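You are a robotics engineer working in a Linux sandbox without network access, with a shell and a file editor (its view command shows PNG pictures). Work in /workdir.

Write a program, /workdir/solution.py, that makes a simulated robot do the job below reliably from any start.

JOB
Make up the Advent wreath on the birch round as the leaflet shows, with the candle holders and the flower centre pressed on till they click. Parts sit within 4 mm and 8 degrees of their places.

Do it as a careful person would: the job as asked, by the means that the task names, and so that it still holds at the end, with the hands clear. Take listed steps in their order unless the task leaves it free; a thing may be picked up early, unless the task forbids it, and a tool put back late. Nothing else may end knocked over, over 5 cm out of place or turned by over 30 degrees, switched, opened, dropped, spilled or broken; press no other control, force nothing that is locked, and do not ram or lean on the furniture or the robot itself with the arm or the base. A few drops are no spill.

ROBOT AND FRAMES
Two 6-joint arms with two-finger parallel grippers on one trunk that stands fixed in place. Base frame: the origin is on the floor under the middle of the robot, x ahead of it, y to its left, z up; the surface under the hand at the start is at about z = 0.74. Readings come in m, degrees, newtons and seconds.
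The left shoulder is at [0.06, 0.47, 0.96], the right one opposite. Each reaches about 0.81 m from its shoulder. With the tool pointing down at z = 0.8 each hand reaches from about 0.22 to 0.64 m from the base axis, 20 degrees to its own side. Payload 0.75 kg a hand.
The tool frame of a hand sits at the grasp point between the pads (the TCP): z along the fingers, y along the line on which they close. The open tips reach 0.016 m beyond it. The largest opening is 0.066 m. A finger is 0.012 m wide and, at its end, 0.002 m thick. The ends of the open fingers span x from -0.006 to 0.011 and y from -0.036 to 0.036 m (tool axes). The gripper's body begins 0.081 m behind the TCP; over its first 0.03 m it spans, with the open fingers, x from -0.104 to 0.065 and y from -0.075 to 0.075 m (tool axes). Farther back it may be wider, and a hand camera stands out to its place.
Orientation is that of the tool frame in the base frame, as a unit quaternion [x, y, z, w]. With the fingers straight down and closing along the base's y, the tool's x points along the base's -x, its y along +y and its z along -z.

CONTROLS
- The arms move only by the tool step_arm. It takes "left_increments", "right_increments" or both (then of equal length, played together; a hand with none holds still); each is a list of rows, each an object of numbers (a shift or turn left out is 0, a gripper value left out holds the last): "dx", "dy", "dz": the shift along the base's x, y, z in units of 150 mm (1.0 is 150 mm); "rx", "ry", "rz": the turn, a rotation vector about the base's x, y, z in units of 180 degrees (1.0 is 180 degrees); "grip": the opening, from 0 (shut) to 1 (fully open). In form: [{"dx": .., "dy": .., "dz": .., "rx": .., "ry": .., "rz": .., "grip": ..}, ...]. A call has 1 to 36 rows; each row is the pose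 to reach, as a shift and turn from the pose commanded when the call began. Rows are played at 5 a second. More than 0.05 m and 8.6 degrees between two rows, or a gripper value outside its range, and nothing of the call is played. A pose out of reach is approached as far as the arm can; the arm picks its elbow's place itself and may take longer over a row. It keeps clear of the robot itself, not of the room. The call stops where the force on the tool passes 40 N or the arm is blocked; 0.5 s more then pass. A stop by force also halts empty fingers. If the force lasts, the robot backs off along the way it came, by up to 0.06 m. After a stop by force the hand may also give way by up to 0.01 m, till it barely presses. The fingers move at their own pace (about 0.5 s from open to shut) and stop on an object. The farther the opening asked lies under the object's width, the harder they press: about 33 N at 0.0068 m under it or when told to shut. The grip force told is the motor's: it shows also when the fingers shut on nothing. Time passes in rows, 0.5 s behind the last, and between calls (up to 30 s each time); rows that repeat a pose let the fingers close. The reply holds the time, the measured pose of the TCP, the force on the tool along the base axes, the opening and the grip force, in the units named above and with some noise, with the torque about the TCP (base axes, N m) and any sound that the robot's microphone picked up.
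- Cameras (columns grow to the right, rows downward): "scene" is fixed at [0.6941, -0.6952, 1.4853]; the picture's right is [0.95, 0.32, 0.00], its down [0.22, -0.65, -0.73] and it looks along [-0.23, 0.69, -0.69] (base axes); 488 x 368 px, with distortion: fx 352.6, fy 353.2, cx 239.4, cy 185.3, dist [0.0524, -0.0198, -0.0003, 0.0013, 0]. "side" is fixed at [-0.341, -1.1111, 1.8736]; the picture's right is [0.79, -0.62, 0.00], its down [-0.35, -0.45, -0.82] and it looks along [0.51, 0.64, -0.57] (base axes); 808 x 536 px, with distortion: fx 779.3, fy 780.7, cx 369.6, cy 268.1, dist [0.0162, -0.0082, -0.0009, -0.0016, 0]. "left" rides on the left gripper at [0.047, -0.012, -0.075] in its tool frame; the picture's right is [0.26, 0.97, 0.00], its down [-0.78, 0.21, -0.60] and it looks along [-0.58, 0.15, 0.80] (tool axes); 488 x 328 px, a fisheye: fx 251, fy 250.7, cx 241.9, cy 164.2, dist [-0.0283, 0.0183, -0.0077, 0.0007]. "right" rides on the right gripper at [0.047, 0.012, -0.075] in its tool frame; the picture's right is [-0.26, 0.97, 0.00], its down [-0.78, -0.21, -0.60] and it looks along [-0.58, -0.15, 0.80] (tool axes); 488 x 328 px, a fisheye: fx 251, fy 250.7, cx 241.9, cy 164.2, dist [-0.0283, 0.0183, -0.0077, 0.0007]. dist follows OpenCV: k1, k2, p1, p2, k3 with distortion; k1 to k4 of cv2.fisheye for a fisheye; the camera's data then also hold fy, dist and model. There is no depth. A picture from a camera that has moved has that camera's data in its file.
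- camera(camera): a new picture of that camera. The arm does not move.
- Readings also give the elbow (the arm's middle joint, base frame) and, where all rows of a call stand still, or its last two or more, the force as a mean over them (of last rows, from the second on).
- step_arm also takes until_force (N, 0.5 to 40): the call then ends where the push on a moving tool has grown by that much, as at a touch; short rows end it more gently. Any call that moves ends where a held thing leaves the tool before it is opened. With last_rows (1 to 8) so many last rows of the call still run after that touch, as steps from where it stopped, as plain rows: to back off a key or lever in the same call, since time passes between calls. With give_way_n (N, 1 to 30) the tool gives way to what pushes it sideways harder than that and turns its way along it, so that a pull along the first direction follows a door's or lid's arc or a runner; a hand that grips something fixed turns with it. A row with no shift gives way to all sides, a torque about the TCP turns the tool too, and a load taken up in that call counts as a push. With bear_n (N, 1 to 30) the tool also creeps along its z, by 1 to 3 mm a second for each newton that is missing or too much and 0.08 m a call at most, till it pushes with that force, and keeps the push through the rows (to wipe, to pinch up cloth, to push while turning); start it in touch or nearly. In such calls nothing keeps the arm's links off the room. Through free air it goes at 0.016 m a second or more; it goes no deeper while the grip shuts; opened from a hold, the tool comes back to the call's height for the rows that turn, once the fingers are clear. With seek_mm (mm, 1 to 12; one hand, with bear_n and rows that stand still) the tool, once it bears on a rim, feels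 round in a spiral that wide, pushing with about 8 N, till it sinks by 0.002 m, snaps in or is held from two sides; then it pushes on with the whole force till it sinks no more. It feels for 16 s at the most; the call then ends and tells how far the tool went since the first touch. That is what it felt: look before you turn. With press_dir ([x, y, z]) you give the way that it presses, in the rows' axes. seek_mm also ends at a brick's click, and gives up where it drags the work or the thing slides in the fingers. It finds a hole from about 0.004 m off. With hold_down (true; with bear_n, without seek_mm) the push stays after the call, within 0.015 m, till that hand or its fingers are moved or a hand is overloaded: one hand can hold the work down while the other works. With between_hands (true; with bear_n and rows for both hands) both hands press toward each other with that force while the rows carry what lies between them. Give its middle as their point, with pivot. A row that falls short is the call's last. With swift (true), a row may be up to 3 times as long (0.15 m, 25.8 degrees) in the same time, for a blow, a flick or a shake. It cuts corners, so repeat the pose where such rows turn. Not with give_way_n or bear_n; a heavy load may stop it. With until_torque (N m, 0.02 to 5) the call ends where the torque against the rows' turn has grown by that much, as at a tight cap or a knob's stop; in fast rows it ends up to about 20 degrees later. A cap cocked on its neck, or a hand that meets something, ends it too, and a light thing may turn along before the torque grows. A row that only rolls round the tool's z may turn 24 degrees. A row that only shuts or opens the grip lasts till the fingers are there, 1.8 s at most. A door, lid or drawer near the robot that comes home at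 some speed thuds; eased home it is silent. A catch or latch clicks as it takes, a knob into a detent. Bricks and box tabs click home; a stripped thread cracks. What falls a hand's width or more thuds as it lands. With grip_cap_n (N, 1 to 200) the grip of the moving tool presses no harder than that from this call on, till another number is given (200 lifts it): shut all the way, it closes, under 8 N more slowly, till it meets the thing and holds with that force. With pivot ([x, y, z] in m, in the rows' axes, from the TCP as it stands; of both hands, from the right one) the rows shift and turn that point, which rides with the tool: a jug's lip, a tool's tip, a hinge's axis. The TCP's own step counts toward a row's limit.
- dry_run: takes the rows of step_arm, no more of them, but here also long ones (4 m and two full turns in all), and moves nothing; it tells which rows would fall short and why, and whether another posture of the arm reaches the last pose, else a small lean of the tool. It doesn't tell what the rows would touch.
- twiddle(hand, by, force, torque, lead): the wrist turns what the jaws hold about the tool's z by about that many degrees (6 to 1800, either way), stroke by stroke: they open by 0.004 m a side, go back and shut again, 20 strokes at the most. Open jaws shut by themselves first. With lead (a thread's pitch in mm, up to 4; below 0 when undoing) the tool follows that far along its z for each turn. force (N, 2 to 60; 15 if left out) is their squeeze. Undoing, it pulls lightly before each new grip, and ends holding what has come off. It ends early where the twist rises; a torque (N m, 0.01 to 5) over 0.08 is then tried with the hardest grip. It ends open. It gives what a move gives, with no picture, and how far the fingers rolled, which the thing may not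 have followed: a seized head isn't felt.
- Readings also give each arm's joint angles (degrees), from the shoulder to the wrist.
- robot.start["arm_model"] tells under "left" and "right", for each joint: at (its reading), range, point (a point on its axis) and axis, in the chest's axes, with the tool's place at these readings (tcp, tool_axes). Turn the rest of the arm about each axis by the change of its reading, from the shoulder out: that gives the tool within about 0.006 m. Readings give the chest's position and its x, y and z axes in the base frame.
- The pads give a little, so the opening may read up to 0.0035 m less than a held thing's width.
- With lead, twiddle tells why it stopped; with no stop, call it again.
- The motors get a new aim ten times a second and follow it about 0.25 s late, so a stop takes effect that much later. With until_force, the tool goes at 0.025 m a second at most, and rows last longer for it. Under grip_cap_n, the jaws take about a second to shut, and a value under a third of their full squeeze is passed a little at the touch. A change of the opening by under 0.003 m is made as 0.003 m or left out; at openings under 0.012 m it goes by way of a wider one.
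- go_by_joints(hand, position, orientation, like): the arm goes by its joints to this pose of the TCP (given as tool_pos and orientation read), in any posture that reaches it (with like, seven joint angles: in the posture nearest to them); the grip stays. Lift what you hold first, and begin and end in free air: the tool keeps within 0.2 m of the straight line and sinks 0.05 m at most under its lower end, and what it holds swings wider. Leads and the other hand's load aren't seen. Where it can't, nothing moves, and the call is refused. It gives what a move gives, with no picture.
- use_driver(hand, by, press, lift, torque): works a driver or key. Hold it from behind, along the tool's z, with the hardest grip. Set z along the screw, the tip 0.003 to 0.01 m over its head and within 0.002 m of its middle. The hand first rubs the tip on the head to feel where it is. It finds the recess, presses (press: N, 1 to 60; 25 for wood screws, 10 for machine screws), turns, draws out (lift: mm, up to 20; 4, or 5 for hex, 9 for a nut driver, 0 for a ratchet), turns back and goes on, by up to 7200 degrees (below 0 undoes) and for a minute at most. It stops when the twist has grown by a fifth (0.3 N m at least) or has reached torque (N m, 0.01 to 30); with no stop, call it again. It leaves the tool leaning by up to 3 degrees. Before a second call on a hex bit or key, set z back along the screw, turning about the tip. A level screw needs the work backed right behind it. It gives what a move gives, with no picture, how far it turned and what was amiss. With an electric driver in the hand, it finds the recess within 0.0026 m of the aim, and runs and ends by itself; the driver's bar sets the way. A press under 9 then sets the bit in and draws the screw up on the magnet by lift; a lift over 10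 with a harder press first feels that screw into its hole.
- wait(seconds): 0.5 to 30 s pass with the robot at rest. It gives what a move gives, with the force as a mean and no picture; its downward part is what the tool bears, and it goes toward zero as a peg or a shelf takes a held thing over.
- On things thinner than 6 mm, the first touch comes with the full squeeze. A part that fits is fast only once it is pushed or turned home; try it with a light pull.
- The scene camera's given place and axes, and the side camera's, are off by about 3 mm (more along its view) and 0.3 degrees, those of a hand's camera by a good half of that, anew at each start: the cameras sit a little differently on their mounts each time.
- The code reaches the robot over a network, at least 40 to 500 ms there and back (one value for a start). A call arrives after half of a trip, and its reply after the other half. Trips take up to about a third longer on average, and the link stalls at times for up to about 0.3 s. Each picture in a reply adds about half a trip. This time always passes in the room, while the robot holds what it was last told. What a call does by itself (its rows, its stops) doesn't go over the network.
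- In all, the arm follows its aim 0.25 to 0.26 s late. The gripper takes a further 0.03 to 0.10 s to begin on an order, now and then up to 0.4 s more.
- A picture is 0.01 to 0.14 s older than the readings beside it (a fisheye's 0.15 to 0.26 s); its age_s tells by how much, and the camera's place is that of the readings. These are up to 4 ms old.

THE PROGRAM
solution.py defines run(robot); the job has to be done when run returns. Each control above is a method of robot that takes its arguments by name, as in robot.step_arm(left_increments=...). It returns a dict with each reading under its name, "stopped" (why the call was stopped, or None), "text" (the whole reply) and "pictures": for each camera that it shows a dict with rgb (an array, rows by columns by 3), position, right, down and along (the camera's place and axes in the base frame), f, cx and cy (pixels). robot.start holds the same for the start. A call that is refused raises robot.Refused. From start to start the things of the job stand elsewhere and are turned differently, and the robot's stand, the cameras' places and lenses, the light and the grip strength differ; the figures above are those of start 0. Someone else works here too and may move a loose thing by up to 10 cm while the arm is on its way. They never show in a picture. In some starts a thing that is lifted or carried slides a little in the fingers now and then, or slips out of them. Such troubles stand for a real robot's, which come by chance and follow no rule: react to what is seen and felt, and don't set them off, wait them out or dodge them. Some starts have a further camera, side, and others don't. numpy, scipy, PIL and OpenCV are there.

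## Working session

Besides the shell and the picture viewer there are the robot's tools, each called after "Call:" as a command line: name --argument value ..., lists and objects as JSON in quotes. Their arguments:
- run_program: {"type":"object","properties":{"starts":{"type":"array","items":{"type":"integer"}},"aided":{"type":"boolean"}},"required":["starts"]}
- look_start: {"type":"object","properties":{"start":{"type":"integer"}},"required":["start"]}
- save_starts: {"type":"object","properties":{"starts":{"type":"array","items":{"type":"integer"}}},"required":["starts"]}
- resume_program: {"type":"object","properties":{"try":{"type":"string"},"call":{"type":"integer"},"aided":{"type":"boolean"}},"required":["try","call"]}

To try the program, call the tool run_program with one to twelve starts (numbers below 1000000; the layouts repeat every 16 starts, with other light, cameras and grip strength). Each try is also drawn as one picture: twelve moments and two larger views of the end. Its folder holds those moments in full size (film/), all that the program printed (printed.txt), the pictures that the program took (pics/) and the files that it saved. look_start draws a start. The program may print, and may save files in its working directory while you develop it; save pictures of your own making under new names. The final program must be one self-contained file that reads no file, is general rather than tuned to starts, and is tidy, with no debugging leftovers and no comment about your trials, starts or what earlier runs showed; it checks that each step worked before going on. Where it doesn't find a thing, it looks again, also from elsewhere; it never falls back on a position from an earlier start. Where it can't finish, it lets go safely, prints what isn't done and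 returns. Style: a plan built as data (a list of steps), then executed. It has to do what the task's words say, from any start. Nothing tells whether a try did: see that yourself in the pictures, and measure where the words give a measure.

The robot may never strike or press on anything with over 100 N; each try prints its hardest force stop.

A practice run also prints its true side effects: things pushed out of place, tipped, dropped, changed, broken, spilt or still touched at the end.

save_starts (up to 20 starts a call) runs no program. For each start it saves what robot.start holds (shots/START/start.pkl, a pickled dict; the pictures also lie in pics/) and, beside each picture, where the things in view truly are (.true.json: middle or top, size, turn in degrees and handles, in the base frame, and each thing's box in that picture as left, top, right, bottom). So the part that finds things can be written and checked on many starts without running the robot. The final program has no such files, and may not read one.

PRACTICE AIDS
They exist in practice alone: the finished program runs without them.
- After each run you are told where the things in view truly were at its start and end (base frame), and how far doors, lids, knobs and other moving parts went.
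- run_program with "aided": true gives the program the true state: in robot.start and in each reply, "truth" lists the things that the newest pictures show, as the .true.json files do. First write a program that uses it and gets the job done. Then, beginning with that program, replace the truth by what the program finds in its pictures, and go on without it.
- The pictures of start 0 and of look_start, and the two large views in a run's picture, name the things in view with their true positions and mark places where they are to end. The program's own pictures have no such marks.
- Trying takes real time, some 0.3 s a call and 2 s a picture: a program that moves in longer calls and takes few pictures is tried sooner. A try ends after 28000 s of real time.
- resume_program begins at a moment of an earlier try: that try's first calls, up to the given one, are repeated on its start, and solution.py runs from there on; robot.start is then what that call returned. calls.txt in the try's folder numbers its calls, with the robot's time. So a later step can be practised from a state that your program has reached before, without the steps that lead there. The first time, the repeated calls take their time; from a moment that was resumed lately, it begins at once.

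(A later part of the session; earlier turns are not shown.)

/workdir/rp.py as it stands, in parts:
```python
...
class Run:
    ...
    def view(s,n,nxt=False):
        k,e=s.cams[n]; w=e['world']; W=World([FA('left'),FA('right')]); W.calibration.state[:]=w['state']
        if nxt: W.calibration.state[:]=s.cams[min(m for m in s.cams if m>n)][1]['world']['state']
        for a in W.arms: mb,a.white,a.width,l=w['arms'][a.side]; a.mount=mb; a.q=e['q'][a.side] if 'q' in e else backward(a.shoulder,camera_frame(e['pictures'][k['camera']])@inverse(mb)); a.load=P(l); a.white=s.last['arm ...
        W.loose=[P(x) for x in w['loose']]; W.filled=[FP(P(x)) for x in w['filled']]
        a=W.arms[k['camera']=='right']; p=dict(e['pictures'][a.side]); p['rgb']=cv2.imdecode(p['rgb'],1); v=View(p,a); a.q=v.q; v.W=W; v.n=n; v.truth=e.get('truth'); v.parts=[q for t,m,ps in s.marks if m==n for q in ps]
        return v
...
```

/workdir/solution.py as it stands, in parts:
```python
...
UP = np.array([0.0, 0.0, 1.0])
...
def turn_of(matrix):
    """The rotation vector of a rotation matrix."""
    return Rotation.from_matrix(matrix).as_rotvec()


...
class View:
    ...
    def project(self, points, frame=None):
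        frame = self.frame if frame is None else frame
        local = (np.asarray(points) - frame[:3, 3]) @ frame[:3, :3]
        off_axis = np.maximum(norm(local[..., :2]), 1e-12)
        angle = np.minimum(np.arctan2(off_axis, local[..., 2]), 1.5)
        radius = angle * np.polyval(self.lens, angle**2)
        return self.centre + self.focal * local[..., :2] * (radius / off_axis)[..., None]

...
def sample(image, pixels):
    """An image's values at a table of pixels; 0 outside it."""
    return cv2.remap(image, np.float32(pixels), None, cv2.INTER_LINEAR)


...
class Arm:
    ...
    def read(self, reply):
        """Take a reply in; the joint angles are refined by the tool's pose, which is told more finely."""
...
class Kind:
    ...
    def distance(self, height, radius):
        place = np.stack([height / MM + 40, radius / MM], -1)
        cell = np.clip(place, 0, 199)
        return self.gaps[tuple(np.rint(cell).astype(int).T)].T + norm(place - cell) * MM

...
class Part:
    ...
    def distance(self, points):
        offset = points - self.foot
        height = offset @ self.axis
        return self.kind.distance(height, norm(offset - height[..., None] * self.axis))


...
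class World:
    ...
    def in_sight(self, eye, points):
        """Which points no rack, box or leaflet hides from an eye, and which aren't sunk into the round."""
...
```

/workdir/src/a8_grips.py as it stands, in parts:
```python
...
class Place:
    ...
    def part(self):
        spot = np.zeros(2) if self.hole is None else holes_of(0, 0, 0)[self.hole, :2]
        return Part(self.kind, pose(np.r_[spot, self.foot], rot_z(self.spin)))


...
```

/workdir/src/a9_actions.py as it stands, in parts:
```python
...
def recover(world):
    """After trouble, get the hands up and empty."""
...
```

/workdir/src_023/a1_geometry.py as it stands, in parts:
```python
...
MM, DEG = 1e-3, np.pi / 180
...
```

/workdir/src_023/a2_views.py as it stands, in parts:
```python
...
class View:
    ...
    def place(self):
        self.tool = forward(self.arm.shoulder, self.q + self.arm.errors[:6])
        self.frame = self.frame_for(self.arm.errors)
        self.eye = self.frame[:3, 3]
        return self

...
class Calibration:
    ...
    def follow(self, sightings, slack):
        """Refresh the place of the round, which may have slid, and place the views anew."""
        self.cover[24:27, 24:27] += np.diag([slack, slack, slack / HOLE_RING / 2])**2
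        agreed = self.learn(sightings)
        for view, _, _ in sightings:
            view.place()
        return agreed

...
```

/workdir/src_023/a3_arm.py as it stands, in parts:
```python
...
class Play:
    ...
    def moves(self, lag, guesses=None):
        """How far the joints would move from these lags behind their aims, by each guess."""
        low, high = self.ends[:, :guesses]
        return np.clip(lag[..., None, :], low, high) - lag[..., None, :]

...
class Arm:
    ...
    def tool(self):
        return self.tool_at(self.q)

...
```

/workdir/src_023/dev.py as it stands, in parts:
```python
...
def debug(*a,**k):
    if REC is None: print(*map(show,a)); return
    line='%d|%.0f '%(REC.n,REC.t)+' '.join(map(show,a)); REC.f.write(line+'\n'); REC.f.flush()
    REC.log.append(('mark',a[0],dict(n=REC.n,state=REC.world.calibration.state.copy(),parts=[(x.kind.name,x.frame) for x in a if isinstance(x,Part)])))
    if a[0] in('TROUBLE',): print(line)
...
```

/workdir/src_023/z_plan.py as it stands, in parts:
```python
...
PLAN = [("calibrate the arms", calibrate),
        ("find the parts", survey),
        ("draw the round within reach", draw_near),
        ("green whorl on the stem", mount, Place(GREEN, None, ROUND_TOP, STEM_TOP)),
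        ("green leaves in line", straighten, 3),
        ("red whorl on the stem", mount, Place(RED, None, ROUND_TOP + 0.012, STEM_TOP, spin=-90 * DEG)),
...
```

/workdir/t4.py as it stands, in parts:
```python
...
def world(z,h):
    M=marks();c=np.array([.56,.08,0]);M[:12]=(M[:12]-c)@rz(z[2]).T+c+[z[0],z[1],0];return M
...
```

```bash
cd /workdir && sed -n 1760,2110p solution.py
```

```text
def watch(world, arm, place):
    """Bring the other hand's camera to where it sees the load and its place from the side."""
    helper, mouth = arm.other, mouth_of(world, place) + 4 * MM * UP
    room = np.vstack([carry(shifted(arm.tool, shift), np.vstack([arm.shape, hand_points(arm.width + 0.016)]))
                      for shift in (0 * UP, (place.foot - place.mouth - 0.016) * UP, 0.04 * way_back(arm.tool))])
    facing, across = bearing(np.cross(arm.tool[:3, 1], UP)), (140 if place.kind.leaves else 120) * DEG
    aside = min((wrap(facing + side * across - bearing(mouth - helper.shoulder)) for side in (-1, 1)), key=abs)
    if not face(world, helper, mouth, aside, (40 if place.kind.leaves else 26) * DEG, 0.17, room):
        raise Trouble("no side view of the place")


def measure(world, arm, place, slack=0.5 * MM):
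    """Find the load and its place in both cameras; tells where the load's foot is from the mouth."""
    check_load(world, arm)
    own, side = arm.look(), arm.other.look()
    load = arm.load.moved(own.tool)
    hiding = [load.points + shift * UP for shift in (0, -1.5 * MM)]
    views, cups = [own.without(*hiding), side.without(*own.fingers, *hiding)], [cup for cup in world.holders if cup.hole == place.hole]
    if not follow_round(world, views, slack, cups) and slack > 1 * MM and not follow_round(world, views, slack, world.holders):
        raise Trouble("the round is not where it was")
    views = [own.place(), unhidden(world, side.place().without(*own.fingers), load.middle)]
    if cups and load.foot[2] < place.mouth + 2 * MM:
        views = [view.without(cups[0].part.moved(world.wreath).points) for view in views]
    held, score = in_hand(world, views, arm.load)
    if score < 0.1:
        raise Trouble(f"the {place.kind.name} has slipped in the fingers")
    arm.load = held
    return arm.offset(held.foot, mouth_of(world, place))


def line_up(world, arm, place):
    """Bring the load upright to just over its place, from above; tells the tool frame at the end of the way in, and the opening."""
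    for attempt in range(5):
        options = placings(world, arm, place, arm.load) or placings(world, arm, replace(place, foot=place.foot + 5 * MM), arm.load)
        if not options:
            raise Trouble(f"no way to set the {place.kind.name} in as it is held")
        miss = arm.offset(arm.load.foot, mouth_of(world, place))
        near = norm(miss[:2]) < 0.02 and miss[2] < 0.04

        def twist(tool):
            return norm(turn_of(tool[:3, :3] @ arm.tool[:3, :3].T))

        _, seated, opening = min(options, key=lambda option: option[0] + (20 if near else 1) * twist(option[1]))
        tool = shifted(seated, (place.mouth - place.foot + 0.012) * UP)
        if near and twist(tool) < 15 * DEG and not arm.other.parked:
            arm.line(shifted(tool, 0.01 * UP), pace=0.006)
        else:
            travel(world, arm, shifted(tool, 0.01 * UP))
            watch(world, arm, place)
        arm.line(tool, pace=0.004, rest=1)
        miss = measure(world, arm, place, 2 * MM)
        load = arm.load.moved(arm.tool)
        if max(load.tilt, abs(load.spin_from(place.part.moved(world.wreath)))) < (3 + 0.5 * attempt) * DEG and miss[2] > 4 * MM:
            break
    return seated, opening


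def dip(arm, mouth):
    """Come down on a mouth in steps that take out the foot's sideways error; tells whether it is met."""
    for _ in range(16):
        miss = arm.offset(arm.load.foot, mouth)
        aside, height = norm(miss[:2]), miss[2]
        if height < 0.8 * MM:
            return aside < 1.5 * MM or height < -2 * MM
        if aside < 0.55 * MM and height < 4.5 * MM:
            level, weight = -1.5 * MM, 0.5
        elif aside < 0.3 * height and height > 4.5 * MM:
            level, weight = 0.55 * height, 0.5
        else:
            level, weight = max(height - 1 * MM, 2.5 * MM), 0.25
        arm.steer(arm.load.foot, mouth + level * UP, (1, 1, weight))
    return False


def enter(world, arm, place):
    """Start the load into its place; tells the opening to let go with and the push."""
    for trial in TRIALS:
        seated, opening = line_up(world, arm, place)
        push, aside = 0.0, np.r_[trial, 0] * MM
        for force in (3, 6) if dip(arm, mouth_of(world, place) + aside) else ():
            push = arm.sink(arm.load.foot, mouth_of(world, place) + aside - 4.5 * MM * UP, force, push)
            miss = measure(world, arm, place)
            if arm.clicked or (miss[2] < -2.5 * MM and norm(miss[:2]) < 8 * MM):
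                return opening, push
            if miss[2] > -1 * MM or norm(miss[:2]) > 1.2 * MM:
                break
        world.tried.append(seated)
        arm.line(shifted(arm.tool, 0.01 * UP), pace=0.003)
    raise Trouble(f"the {place.kind.name} won't go in")


def bring_home(world, arm, place, push):
    """Take a load that has started in down to its seat. If it is to click, press it."""
    load, foot = arm.load, place.part.moved(world.wreath).foot
    height = load.kind.height if load.kind is HOLDER else (PADS - load.foot) @ load.axis
    pivot, seat = load.foot + height * load.axis, foot + height * UP
    arm.sink(pivot, seat + (2.5 if load.kind.leaves else 0.5) * MM * UP, 4, push)
    if place.clicks:
        arm.press(pivot, seat)
    arm.relax()


def fault(seen, target, patience):
    """How far a part is out of its place, as a share of what is allowed."""
    change = seen.change_from(target)
    return max(norm(change[:2]) / (5 * MM), abs(change[2]) / (3.5 * MM), seen.tilt / (7 * DEG)) / (1 + 0.1 * patience)


def set_in(world, arm, place):
    """Put the load in its place, press it home if it is to click, and see that it sits."""
    with world.calibration.supple():
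        arm.clicked = False
        opening, push = enter(world, arm, place)
        with suppress(Stopped):
            bring_home(world, arm, place, push)
        seated = arm.tool
        with suppress(Stopped):
            let_go(arm, opening)
        world.filled.append(place)
        views = [arm.look(), arm.other.look()]
        views[1] = views[1].without(*views[0].fingers)
        follow_round(world, views, 1 * MM)
        target = place.part.moved(world.wreath)
        seen = fit(world, target, views, doubt([1 * MM, 1 * MM, 5 * MM], 4 * DEG))
        there = max(likeness(world, view, seen)[0] for view in views) > 0.2
    if not (arm.clicked if place.clicks else there and fault(seen, target, world.redone.count(place)) < 1):
        world.filled.remove(place)
        world.redone.append(place)
        world.loose.append(seen)
        world.tried += [seated] * place.clicks
        raise Trouble(f"the {place.kind.name} doesn't sit")


# ------------------------------------------------------------------- steps

SCAN = [(0.5, 0.0), (0.5, 0.2), (0.5, -0.2), (0.35, 0.0), (0.62, 0.0)]
# Lean of the hand, its turn aside, the distance, and how low in the picture the round lies.
CALIBRATION_LOOKS = {"left": [(35, 0, 0.3, 17), (35, -60, 0.3, 17), (5, -30, 0.3, 32), (20, 0, 0.25, 17), (5, 30, 0.3, 32),
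                              (20, 60, 0.26, 17), (35, 60, 0.3, 17)],
                     "right": [(35, 0, 0.3, 17), (35, -30, 0.3, 17), (20, -30, 0.3, 17), (20, -30, 0.3, 32), (20, 30, 0.3, 32),
                               (35, 30, 0.3, 17)]}
WORKING_PULL, WORKING_SIDE = 0.08, 0.07
ATTEMPTS = 12


def sight_round(arm, middle, lean, aside, distance, below):
    """The round's place and a sighting of its holes from one pose; None if it isn't seen."""
    tool = raised(arm, looking(arm, middle, bearing(middle - arm.shoulder) + aside * DEG, lean * DEG, distance, below * DEG), 0)
    if solve(arm.shoulder, tool) is None:
        return None
    arm.glide(arm.joints_for(tool), rest=1)
    view = arm.look()
    found = find_round(view)
    return found and (found[0], (view, *found[1:]))


def glimpse_round(world):
    """The rough middle of the round."""
    for x, y in SCAN:
        for arm in world.arms:
            found = sight_round(arm, np.array([x, y, ROUND_TOP]), 30, 0, 0.34, 17)
            arm.glide(arm.joints_for(arm.home))
            if found:
                return np.r_[found[0][:2], ROUND_TOP]
    raise Trouble("the round is nowhere to be seen")


def calibrate(world):
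    """Learn the errors of both arms, and the place of the round and of the mat, from the holes."""
    calibration, found = world.calibration, []
    for arm in world.arms:
        arm.jump(arm.joints_for(arm.home))
    middle = glimpse_round(world)
    for arm in world.arms:
        own = []
        for shift in (0, 0.04, -0.04):
            if len(own) < 4:
                own += filter(None, (sight_round(arm, middle + [0, shift, 0], *look) for look in CALIBRATION_LOOKS[arm.side]))
        arm.glide(arm.joints_for(arm.home))
        if len(own) < 3:
            raise Trouble(f"the {arm.side} camera doesn't find the round")
        found += own
    spots, sightings = zip(*found)
    calibration.spot[:] = np.median(spots, axis=0)
    if not calibration.learn(sightings):
        raise Trouble("the views of the round don't agree")
    calibration.mat[:] = calibration.spot
    for arm in world.arms:
        ring = carry(world.mat, lathe(np.array([[MAT_TOP, 0.15]]), 36))[None]
        shades = np.vstack([sample(view.smooth, view.place().project(ring))[0] for view, _, _ in sightings if view.arm is arm])
        arm.white = np.log(np.median(shades[(shades[:, 1] > 70) & (shades[:, 2] > 0.82 * shades[:, 1])], axis=0) + 6)


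def survey(world):
    """Look over the table and note the parts."""
    views = list(tour(world, world.mat, SURVEY))
    world.calibration.learn([world.calibration.sighting(view, range(12, 24), 3 * MM) for view in views])
    take_stock(world, [view.place() for view in views], STOCK)
    search(world, STOCK, views)


def draw_near(world):
    """Slide the round by its stem to where both hands reach all of it."""
    arm, calibration, grip = world.arms[0], world.calibration, 0.026 * UP
    goal = carry(world.mat, [-WORKING_PULL, np.clip(WORKING_SIDE - calibration.mat[1], -0.028, 0.028), ROUND_TOP]) + grip
    for _ in range(3):
        middle = calibration.middle
        tool = pose(middle + grip, attitude(bearing(middle - arm.shoulder), 35 * DEG)) @ pose(-0.008 * UP)
        follow_round(world, [approach(world, Grasp(0, 0.024, arm, tool))], 0.01)
        stem = carry(inverse(close_in(arm, shifted(tool, calibration.middle - middle))), calibration.middle + grip) * [1, 0, 1]
        if arm.width > 3 * MM:
            for _ in range(12):
                left = -arm.offset(stem, goal)
                if norm(left[:2]) < 4 * MM:
                    break
                arm.shift(left * min(1, 0.03 / norm(left)), rows=5, rest=1)
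            arm.relax()
            calibration.spot[:2] = carry(arm.tool, stem)[:2]
        let_go(arm, 0.03)
        locate_round(world)
        if norm(calibration.middle + grip - goal) < 0.012:
            return
    raise Trouble("the round doesn't come along")


def fill_next(world, places):
    """Bring a part to the first of these places that one can be brought to, or else turn one more handily."""
    kind = places[0].kind
    if not any(part.kind is kind for part in world.loose) or any(part.kind is kind for part in world.vanished[-1:]):
        search(world, [kind])
    parts = [part for part in world.loose if part.kind is kind]
    if not parts:
        raise Trouble(f"no {kind.name} is to be found")
    astray = [part for part in parts if norm(part.middle - world.calibration.middle) < ROUND.radius]
    moves = {part: direct_moves(world, part, places) for part in astray or parts}
    options = [(rank, moves[part][place][0], part) for part in moves for rank, place in enumerate(places) if place in moves[part]]
    part = inspect(world, min(options, key=lambda option: option[:2])[2] if options else next(iter(moves)))
    moves = direct_moves(world, part, places)
    place = next((place for place in places if place in moves), None)
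    if place is None:
        return turn_about(world, part)
    cost, grasp = moves[place]
    pick_up(world, part, grasp)
    return set_in(world, grasp.arm, place)


def mount(world, *places):
    """Fill these places with parts of their kind."""
    fruitless, trouble = 0, None
    while empty := [place for place in places if place not in world.filled]:
        if fruitless == ATTEMPTS:
            raise trouble or Trouble(f"no grip takes a {empty[0].kind.name} to its place")
        try:
            if trouble:
                locate_round(world)
            trouble = None
            fill_next(world, empty)
        except Trouble as caught:
            trouble = caught
            recover(world)
        fruitless = 0 if any(place in world.filled for place in empty) else fruitless + 1


def straighten(world, allowed):
    """Turn the whorls, the lower first, till their leaves lie within about so many degrees of the leaflet's."""
    for attempt in range(14):
        try:
            askew = [(seen, -spin) for seen, spin in sight_whorls(world) if abs(spin) > min(allowed + 0.3 * attempt, 7) * DEG]
            if not askew:
                return
            turn_whorl(world, *askew[0])
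        except Trouble as trouble:
            recover(world)
            with suppress(Trouble):
                locate_round(world)
    raise Trouble("the whorls are not seen to lie in line")


def review(world):
    """Look the wreath over and put back any pick or candle that has come out."""
    locate_round(world)
    views = [look_at(world, arm, world.calibration.middle + 0.02 * UP, aside * DEG, 48 * DEG, 0.27)
             for arm, aside in product(world.arms, (-45, 0, 45))]
    gone = []
    for place in world.filled:
        part = place.part.moved(world.wreath)
        scores = [likeness(world, unhidden(world, view, part.middle), part) for view in views if view]
        scores = [score for score, share in scores if share > 0.3]
        if place.kind in (CONE, BAUBLE, CANDLE) and scores and np.median(scores) < 0:
            gone.append(place)
    world.filled = [place for place in world.filled if place not in gone]
    for place in gone:
        mount(world, place)


def push_back(world):
    """Push the round by its rim to where it stood."""
    arm, calibration = world.arms[0], world.calibration
    for _ in range(4):
        way = (calibration.mat - calibration.spot) * [1, 1, 0]
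        if norm(way) < 0.025:
            return
        rim = calibration.middle - unit(way) * (ROUND.radius + 0.012) - 0.014 * UP
        tool = pose(rim, attitude(bearing(way), 30 * DEG)) @ pose(-0.016 * UP)
        if at_ease(arm, tool) is None:
            break
        travel(world, arm, shifted(tool, 0.04 * way_back(tool)), opening=0.05)
        arm.line(tool, pace=0.008)
        arm.line(shifted(tool, way + 0.019 * unit(way)), pace=0.005, rest=1)
        arm.line(shifted(arm.tool, -0.02 * unit(way)), pace=0.008)
        calibration.spot[:2] = calibration.mat[:2]
        locate_round(world)
    raise Trouble("the round doesn't go back")


PLAN = [("calibrate the arms", calibrate),
        ("find the parts", survey),
        ("draw the round within reach", draw_near),
        ("green whorl on the stem", mount, Place(GREEN, None, ROUND_TOP, STEM_TOP)),
        ("green leaves in line", straighten, 3),
        ("red whorl on the stem", mount, Place(RED, None, ROUND_TOP + 0.012, STEM_TOP, spin=-90 * DEG)),
        ("red petals in line", straighten, 3.5),
        ("flower centre pressed on", mount, Place(CENTRE, None, ROUND_TOP + 0.024, STEM_TOP, clicks=True)),
        ("candle holders pressed in", mount, *(Place(HOLDER, hole, HOLDER_FOOT, ROUND_TOP, clicks=True) for hole in (9, 0, 6, 3))),
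        ("pine cones in", mount, *(Place(CONE, hole, ROUND_TOP - HOLE_DEPTH, ROUND_TOP) for hole in (10, 7, 1, 4))),
        ("baubles in", mount, *(Place(BAUBLE, hole, ROUND_TOP - HOLE_DEPTH, ROUND_TOP) for hole in (8, 11, 2, 5))),
        ("candles in", mount, *(Place(CANDLE, hole, HOLDER_FOOT + 0.020, HOLDER_FOOT + 0.037) for hole in (0, 9, 3, 6))),
        ("see that all still sits", review),
        ("see that the whorls are still in line", straighten, 6),
        ("push the round back", push_back)]


def run(robot):
    world = World([Arm(robot, "left"), Arm(robot, "right")])
    for done, (name, action, *details) in enumerate(PLAN):
        try:
            action(world, *details)
        except Trouble as trouble:
            print(f"Stopped: {trouble}. Not done: " + "; ".join(step[0] for step in PLAN[done:]))
            recover(world)
            with suppress(Trouble):
                push_back(world)
            break
    for arm in world.arms:
        with suppress(Trouble):
            park(world, arm)
```

```bash
cd /workdir; grep -n "debug(" src/*.py | wc -l; grep -n -B2 -A2 "agreed = calibration.follow\|cost, grasp = moves\|except Trouble as trouble" src/a*.py src/z*.py
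```

```text
34
src/a9_actions.py-68-    sightings = [calibration.sighting(view, holes, max(slack, 2 * MM)) for view in views]
src/a9_actions.py-69-    sightings += [holder_sighting(world, view, holder, max(slack, 3 * MM)) for view, holder in product(views, holders)]
src/a9_actions.py:70:    agreed = calibration.follow(sightings, slack)
src/a9_actions.py-71-    debug('holes', [list(map(int, s[2])) for s in sightings], calibration.miss, calibration.spot / [MM, MM, DEG])
src/a9_actions.py-72-    return agreed
--
src/z_plan.py-112-    if place is None:
src/z_plan.py-113-        return turn_about(world, part)
src/z_plan.py:114:    cost, grasp = moves[place]
src/z_plan.py-115-    debug('MOVE', kind.name, place.hole, grasp.arm.side, grasp.lean / DEG, cost, place=place)
src/z_plan.py-116-    pick_up(world, part, grasp)
--
src/z_plan.py-144-                return
src/z_plan.py-145-            turn_whorl(world, *askew[0])
src/z_plan.py:146:        except Trouble as trouble:
src/z_plan.py-147-            debug('TROUBLE', trouble)
src/z_plan.py-148-            recover(world)
--
src/z_plan.py-212-        try:
src/z_plan.py-213-            action(world, *details)
src/z_plan.py:214:        except Trouble as trouble:
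src/z_plan.py-215-            print(f"Stopped: {trouble}. Not done: " + "; ".join(step[0] for step in PLAN[done:]))
src/z_plan.py-216-            recover(world)
```

```bash
cd /workdir && cat > lint.py <<'EOF'
import ast, sys, builtins, re
src = open('solution.py').read()
tree = ast.parse(src)
loads = [n.id for n in ast.walk(tree) if isinstance(n, ast.Name) and isinstance(n.ctx, ast.Load)]
attrs = [n.attr for n in ast.walk(tree) if isinstance(n, ast.Attribute) and isinstance(n.ctx, ast.Load)]
top = set()
for n in tree.body:
    if isinstance(n, (ast.FunctionDef, ast.ClassDef)):
        names = [n.name]
    elif isinstance(n, ast.Assign):
        names = [m.id for t in n.targets for m in ast.walk(t) if isinstance(m, ast.Name)]
    elif isinstance(n, (ast.Import, ast.ImportFrom)):
        names = [(a.asname or a.name) for a in n.names]
    else:
        names = []
    for name in names:
        if name in top: print('dup', name)
        top.add(name)
        if name not in loads: print('unused top', name)
for c in [n for n in tree.body if isinstance(n, ast.ClassDef)]:
    for f in c.body:
        if isinstance(f, ast.FunctionDef) and f.name not in attrs and not f.name.startswith('__'):
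            print('unused method', c.name, f.name)
for n in ast.walk(tree):
    if isinstance(n, ast.Attribute) and isinstance(n.ctx, ast.Store) and n.attr not in attrs:
        print('unused attr', n.attr, n.lineno)
def funcs(node):
    for n in node.body:
        if isinstance(n, ast.FunctionDef): yield n
        elif isinstance(n, ast.ClassDef): yield from funcs(n)
for f in funcs(tree):
    st = {n.id for n in ast.walk(f) if isinstance(n, ast.Name) and isinstance(n.ctx, ast.Store)}
    st |= {n.arg for n in ast.walk(f) if isinstance(n, ast.arg)}
    st |= {n.name for n in ast.walk(f) if isinstance(n, ast.ExceptHandler) and n.name}
    st |= {n.name for n in ast.walk(f) if isinstance(n, ast.FunctionDef) and n is not f}
    ld = {n.id for n in ast.walk(f) if isinstance(n, ast.Name) and isinstance(n.ctx, ast.Load)}
    for v in st - ld - {'_', 'self'}: print('unused local', f.name, v)
    for v in ld - st - top - set(dir(builtins)): print('undefined', f.name, v)
    # default args never passed
calls = [n for n in ast.walk(tree) if isinstance(n, ast.Call)]
for f in funcs(tree):
    a = f.args.args; method = a and a[0].arg == 'self'
    for k, arg in enumerate(a[len(a) - len(f.args.defaults):], len(a) - len(f.args.defaults)):
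        cs = [c for c in calls if (getattr(c.func, 'id', None) == f.name or getattr(c.func, 'attr', None) == f.name)]
        used = any(len(c.args) > k - method or any(kw.arg in (arg.arg, None) for kw in c.keywords) or any(isinstance(x, ast.Starred) for x in c.args) for c in cs)
        if cs and not used: print('default never overridden', f.name, arg.arg)
print('longest line', max(map(len, src.splitlines())), sum(len(l) > 140 for l in src.splitlines()))
EOF
python lint.py
```

```text
unused top run
unused local colour_spots tally
unused local fill_next cost
unused local straighten trouble
unused local run name
default never overridden jacobian step
default never overridden sweep pace
default never overridden outline spacing
longest line 148 3
```

```bash
cd /workdir && cp -r src src_024pre && cat > fix1.py <<'EOF'
import re
def sub(path, a, b):
    s = open(path).read(); assert s.count(a) == 1, (path, a, s.count(a)); open(path, 'w').write(s.replace(a, b))
sub('src/a9_actions.py', """    agreed = calibration.follow(sightings, slack)
    debug('holes', [list(map(int, s[2])) for s in sightings], calibration.miss, calibration.spot / [MM, MM, DEG])
    return agreed
""", """    return calibration.follow(sightings, slack)
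""")
sub('src/z_plan.py', """    cost, grasp = moves[place]
    debug('MOVE', kind.name, place.hole, grasp.arm.side, grasp.lean / DEG, cost, place=place)
""", """    _, grasp = moves[place]
    debug('MOVE', kind.name, place.hole, grasp.arm.side, grasp.lean / DEG, moves[place][0], place=place)
""")
sub('src/z_plan.py', """        except Trouble as trouble:
            debug('TROUBLE', trouble)
            recover(world)
            with suppress""", """        except Trouble:
            debug('TROUBLE', repr(__import__('sys').exc_info()[1]))
            recover(world)
            with suppress""")
EOF
python fix1.py; sed -n 205,230p src/z_plan.py; awk 'length>140{print FILENAME": "FNR": "$0}' src/a*.py src/z*.py | grep -v "debug("; ls runs/023_start64 runs/023_start64/film
```

```text
        ("see that the whorls are still in line", straighten, 6),
        ("push the round back", push_back)]


def run(robot):
    world = World([Arm(robot, "left"), Arm(robot, "right")])
    for done, (name, action, *details) in enumerate(PLAN):
        try:
            action(world, *details)
        except Trouble as trouble:
            print(f"Stopped: {trouble}. Not done: " + "; ".join(step[0] for step in PLAN[done:]))
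            recover(world)
            with suppress(Trouble):
                push_back(world)
            break
    for arm in world.arms:
        with suppress(Trouble):
            park(world, arm)
src/a3_arm.py: 74:             return np.r_[(tool - told)[:3, 3] / (0.1 * MM), turn_of(tool[:3, :3] @ told[:3, :3].T) / (0.05 * DEG), (angles - q) / (0.04 * DEG)]
src/a6_search.py: 91:     shown = [view for view in views if sample(view.clear, view.project(point)[None, None]) > 0.5 and world.in_sight(view.eye, point + 6 * MM * UP)]
src/a8_grips.py: 180:     room = np.minimum(world.distance(spots + 0.06 * UP), np.min([part.distance(spots + 0.02 * UP) for part in world.parts + [world.round]], axis=0))
runs/023_start64:
calls.txt
debug.txt
film
film.png
log.pkl
pics
printed.txt
solution.py

runs/023_start64/film:
00_0s.png
01_59s.png
02_118s.png
03_233s.png
04_389s.png
05_639s.png
06_1036s.png
07_1274s.png
08_1567s.png
09_1952s.png
10_2419s.png
11_2938s.png
```

```bash
cd /workdir && cat > fix2.py <<'EOF'
def sub(path, a, b):
    s = open(path).read(); assert s.count(a) == 1, (path, a, s.count(a)); open(path, 'w').write(s.replace(a, b))
sub('src/z_plan.py', "for done, (name, action, *details) in enumerate(PLAN):", "for done, (_, action, *details) in enumerate(PLAN):")
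sub('src/a3_arm.py', """            return np.r_[(tool - told)[:3, 3] / (0.1 * MM), turn_of(tool[:3, :3] @ told[:3, :3].T) / (0.05 * DEG), (angles - q) / (0.04 * DEG)]
""", """            return np.r_[(tool - told)[:3, 3] / (0.1 * MM), turn_of(tool[:3, :3] @ told[:3, :3].T) / (0.05 * DEG),
                         (angles - q) / (0.04 * DEG)]
""")
sub('src/a6_search.py', """    shown = [view for view in views if sample(view.clear, view.project(point)[None, None]) > 0.5 and world.in_sight(view.eye, point + 6 * MM * UP)]
""", """    shown = [view for view in views
             if sample(view.clear, view.project(point)[None, None]) > 0.5 and world.in_sight(view.eye, point + 6 * MM * UP)]
""")
sub('src/a8_grips.py', """    room = np.minimum(world.distance(spots + 0.06 * UP), np.min([part.distance(spots + 0.02 * UP) for part in world.parts + [world.round]], axis=0))
""", """    gaps = [part.distance(spots + 0.02 * UP) for part in world.parts + [world.round]]
    room = np.min(gaps + [world.distance(spots + 0.06 * UP)], axis=0)
""")
EOF
python fix2.py; grep -n "name" src/z_plan.py | grep debug; ./build.sh && python lint.py; diff <(cat src_023/a*.py src_023/z*.py | grep -v '^ *debug(') solution.py
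```

```text
115:    debug('MOVE', kind.name, place.hole, grasp.arm.side, grasp.lean / DEG, moves[place][0], place=place)
164:        debug('review', place.kind.name, place.hole, np.array(scores))
2109 solution.py
unused top run
unused local colour_spots tally
default never overridden jacobian step
default never overridden sweep pace
default never overridden outline spacing
longest line 140 0
519c519,520
<             return np.r_[(tool - told)[:3, 3] / (0.1 * MM), turn_of(tool[:3, :3] @ told[:3, :3].T) / (0.05 * DEG), (angles - q) / (0.04 * DEG)]
---
>             return np.r_[(tool - told)[:3, 3] / (0.1 * MM), turn_of(tool[:3, :3] @ told[:3, :3].T) / (0.05 * DEG),
>                          (angles - q) / (0.04 * DEG)]
1129c1130,1131
<     shown = [view for view in views if sample(view.clear, view.project(point)[None, None]) > 0.5 and world.in_sight(view.eye, point + 6 * MM * UP)]
---
>     shown = [view for view in views
>              if sample(view.clear, view.project(point)[None, None]) > 0.5 and world.in_sight(view.eye, point + 6 * MM * UP)]
1231,1232c1233,1234
< def travel(world, arm, tool, opening=None, alone=True, **options):
<     """Go to a tool frame over everything on the table, as low as is safe."""
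---
> def route(world, arm, tool, opening=None):
>     """Joint angles along a way to a tool frame over everything on the table, as low as is safe; and whether it is free."""
1234,1235d1235
<     if alone:
<         park(world, other)
1255c1255
<         if all(np.all(gaps(frame) > need) for frame, need in zip(rise + fall + frames, needs)):
---
>         if free := all(np.all(gaps(frame) > need) for frame, need in zip(rise + fall + frames, needs)):
1257,1261c1257
<     else:
<         if tool is not arm.home:
<             raise Trouble("no free way")
<     arm.drive([arm.joints_for(frame) for frame in rise] + across + [arm.joints_for(frame) for frame in fall],
<               grip=opening, **options)
---
>     return [arm.joints_for(frame) for frame in rise] + across + [arm.joints_for(frame) for frame in fall], free
1266c1262,1271
<         travel(world, arm, arm.home, alone=False)
---
>         arm.drive(route(world, arm, arm.home)[0])
> 
> 
> def travel(world, arm, tool, opening=None, **options):
>     """Go to a tool frame, with the other arm out of the way."""
>     park(world, arm.other)
>     path, free = route(world, arm, tool, opening)
>     if not free:
>         raise Trouble("no free way")
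>     arm.drive(path, grip=opening, **options)
1288a1294,1295
>     if beside is None:
>         park(world, arm.other)
1291,1304c1298,1314
<     for astray in np.arange(-90, 91, 15) * DEG:
<         for steeper in np.array([-12, 0, 12, 25, 40]) * DEG:
<             for farther in (0, 0.03, 0.07, 0.11, 0.15):
<                 for below in np.array([12, 24, 36]) * DEG:
<                     yaw = bearing(target - arm.shoulder) + aside + astray
<                     tool = looking(arm, target, yaw, np.pi / 2 - dip - steeper - below, distance + farther, below)
<                     effort = at_ease(arm, tool)
<                     if effort is not None:
<                         options.append((0.15 * effort + (astray / 0.6)**2 + (steeper / 0.25)**2 + farther / 0.04 + 2 * abs(below - 0.4), tool))
<     for _, tool in sorted(options, key=lambda option: option[0]):
<         eye = carry(tool, arm.mount[:3, 3])
<         sight, hand = target + unit(eye - target) * np.arange(0.03 if beside is not None else 0.045, distance, 0.01)[:, None], carry(tool, shape)
<         if world.clearance(sight) > 6 * MM and world.clearance(hand) > 0.02 and neighbour.query(hand)[0].min() > 0.035:
<             travel(world, arm, tool, opening=MAX_OPENING, alone=beside is None, rest=1)
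---
>     for astray, steeper, farther, below in product(np.arange(-90, 91, 15) * DEG, np.array([-12, 0, 12, 25, 40]) * DEG,
>                                                    (0, 0.03, 0.07, 0.11, 0.15), np.array([12, 24, 36]) * DEG):
>         yaw = bearing(target - arm.shoulder) + aside + astray
>         tool = looking(arm, target, yaw, np.pi / 2 - dip - steeper - below, distance + farther, below)
>         effort = at_ease(arm, tool)
>         if effort is not None:
>             options.append((0.15 * effort + (astray / 0.6)**2 + (steeper / 0.25)**2 + farther / 0.04 + 2 * abs(below - 0.4), tool))
> 
>     def unobstructed(tool):
>         hand, eye = carry(tool, shape), carry(tool, arm.mount[:3, 3])
>         sight = target + unit(eye - target) * np.arange(0.045 if beside is None else 0.03, distance, 0.01)[:, None]
>         return world.clearance(sight) > 6 * MM and world.clearance(hand) > 0.02 and neighbour.query(hand)[0].min() > 0.035
> 
>     for tool in islice(filter(unobstructed, (tool for _, tool in sorted(options, key=lambda option: option[0]))), 30):
>         path, free = route(world, arm, tool, MAX_OPENING)
>         if free:
>             arm.drive(path, grip=MAX_OPENING, rest=1)
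1490c1500,1501
<     room = np.minimum(world.distance(spots + 0.06 * UP), np.min([part.distance(spots + 0.02 * UP) for part in world.parts + [world.round]], axis=0))
---
>     gaps = [part.distance(spots + 0.02 * UP) for part in world.parts + [world.round]]
>     room = np.min(gaps + [world.distance(spots + 0.06 * UP)], axis=0)
1581,1582c1592
<     agreed = calibration.follow(sightings, slack)
<     return agreed
---
>     return calibration.follow(sightings, slack)
1995c2005
<     cost, grasp = moves[place]
---
>     _, grasp = moves[place]
2025c2035
<         except Trouble as trouble:
---
>         except Trouble:
2088c2098
<     for done, (name, action, *details) in enumerate(PLAN):
---
>     for done, (_, action, *details) in enumerate(PLAN):
```

View /workdir/runs/023_start64/film.png

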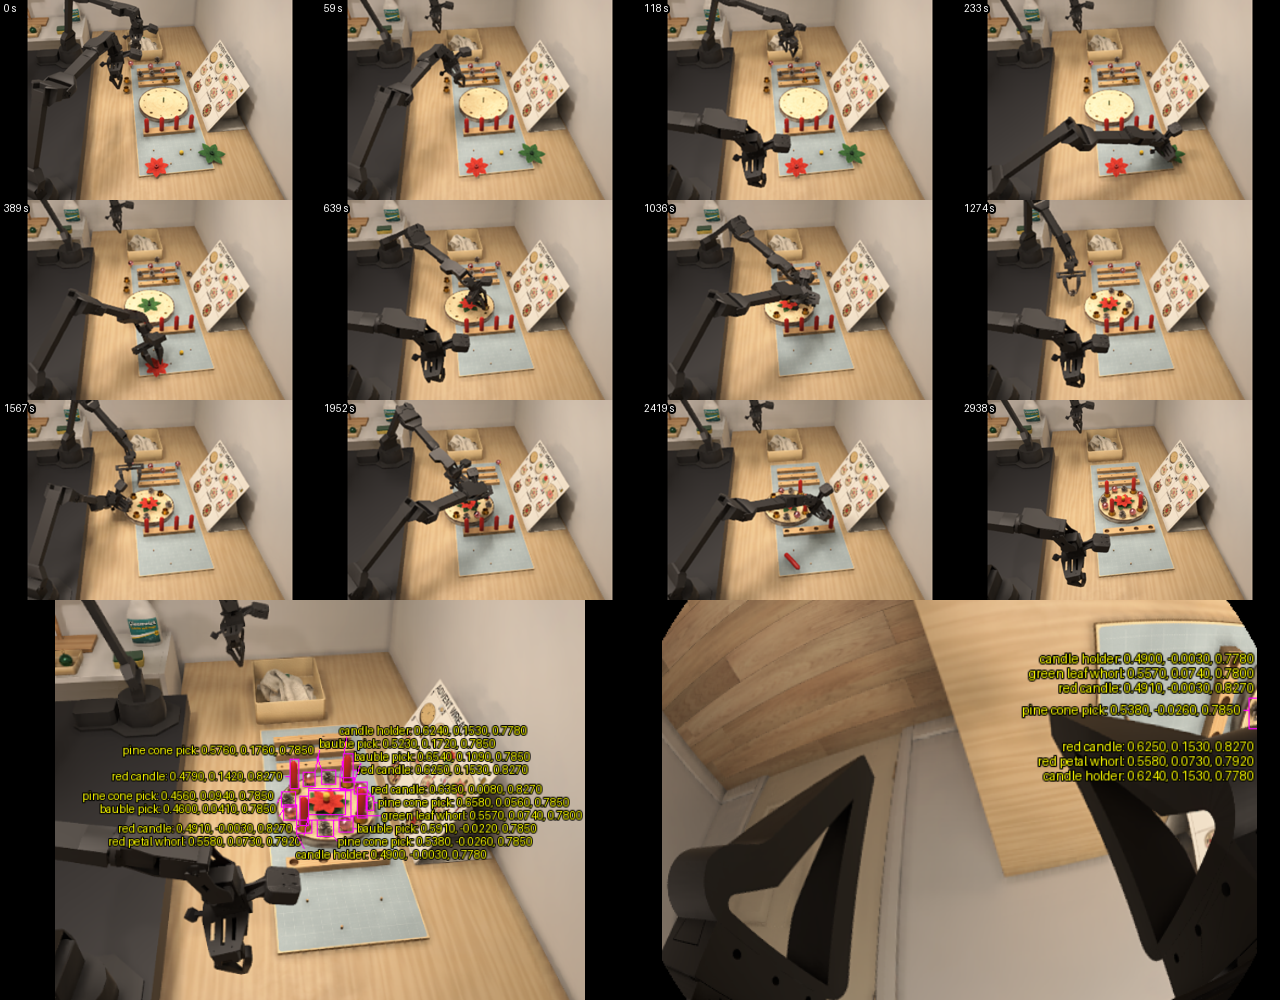

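```bash
cd /workdir && cp -r src src_024 && cp solution.py v/solution_024.py && md5sum solution.py
```

```text
754ce7cabdeca88dae4b4794db4daff8  solution.py
```

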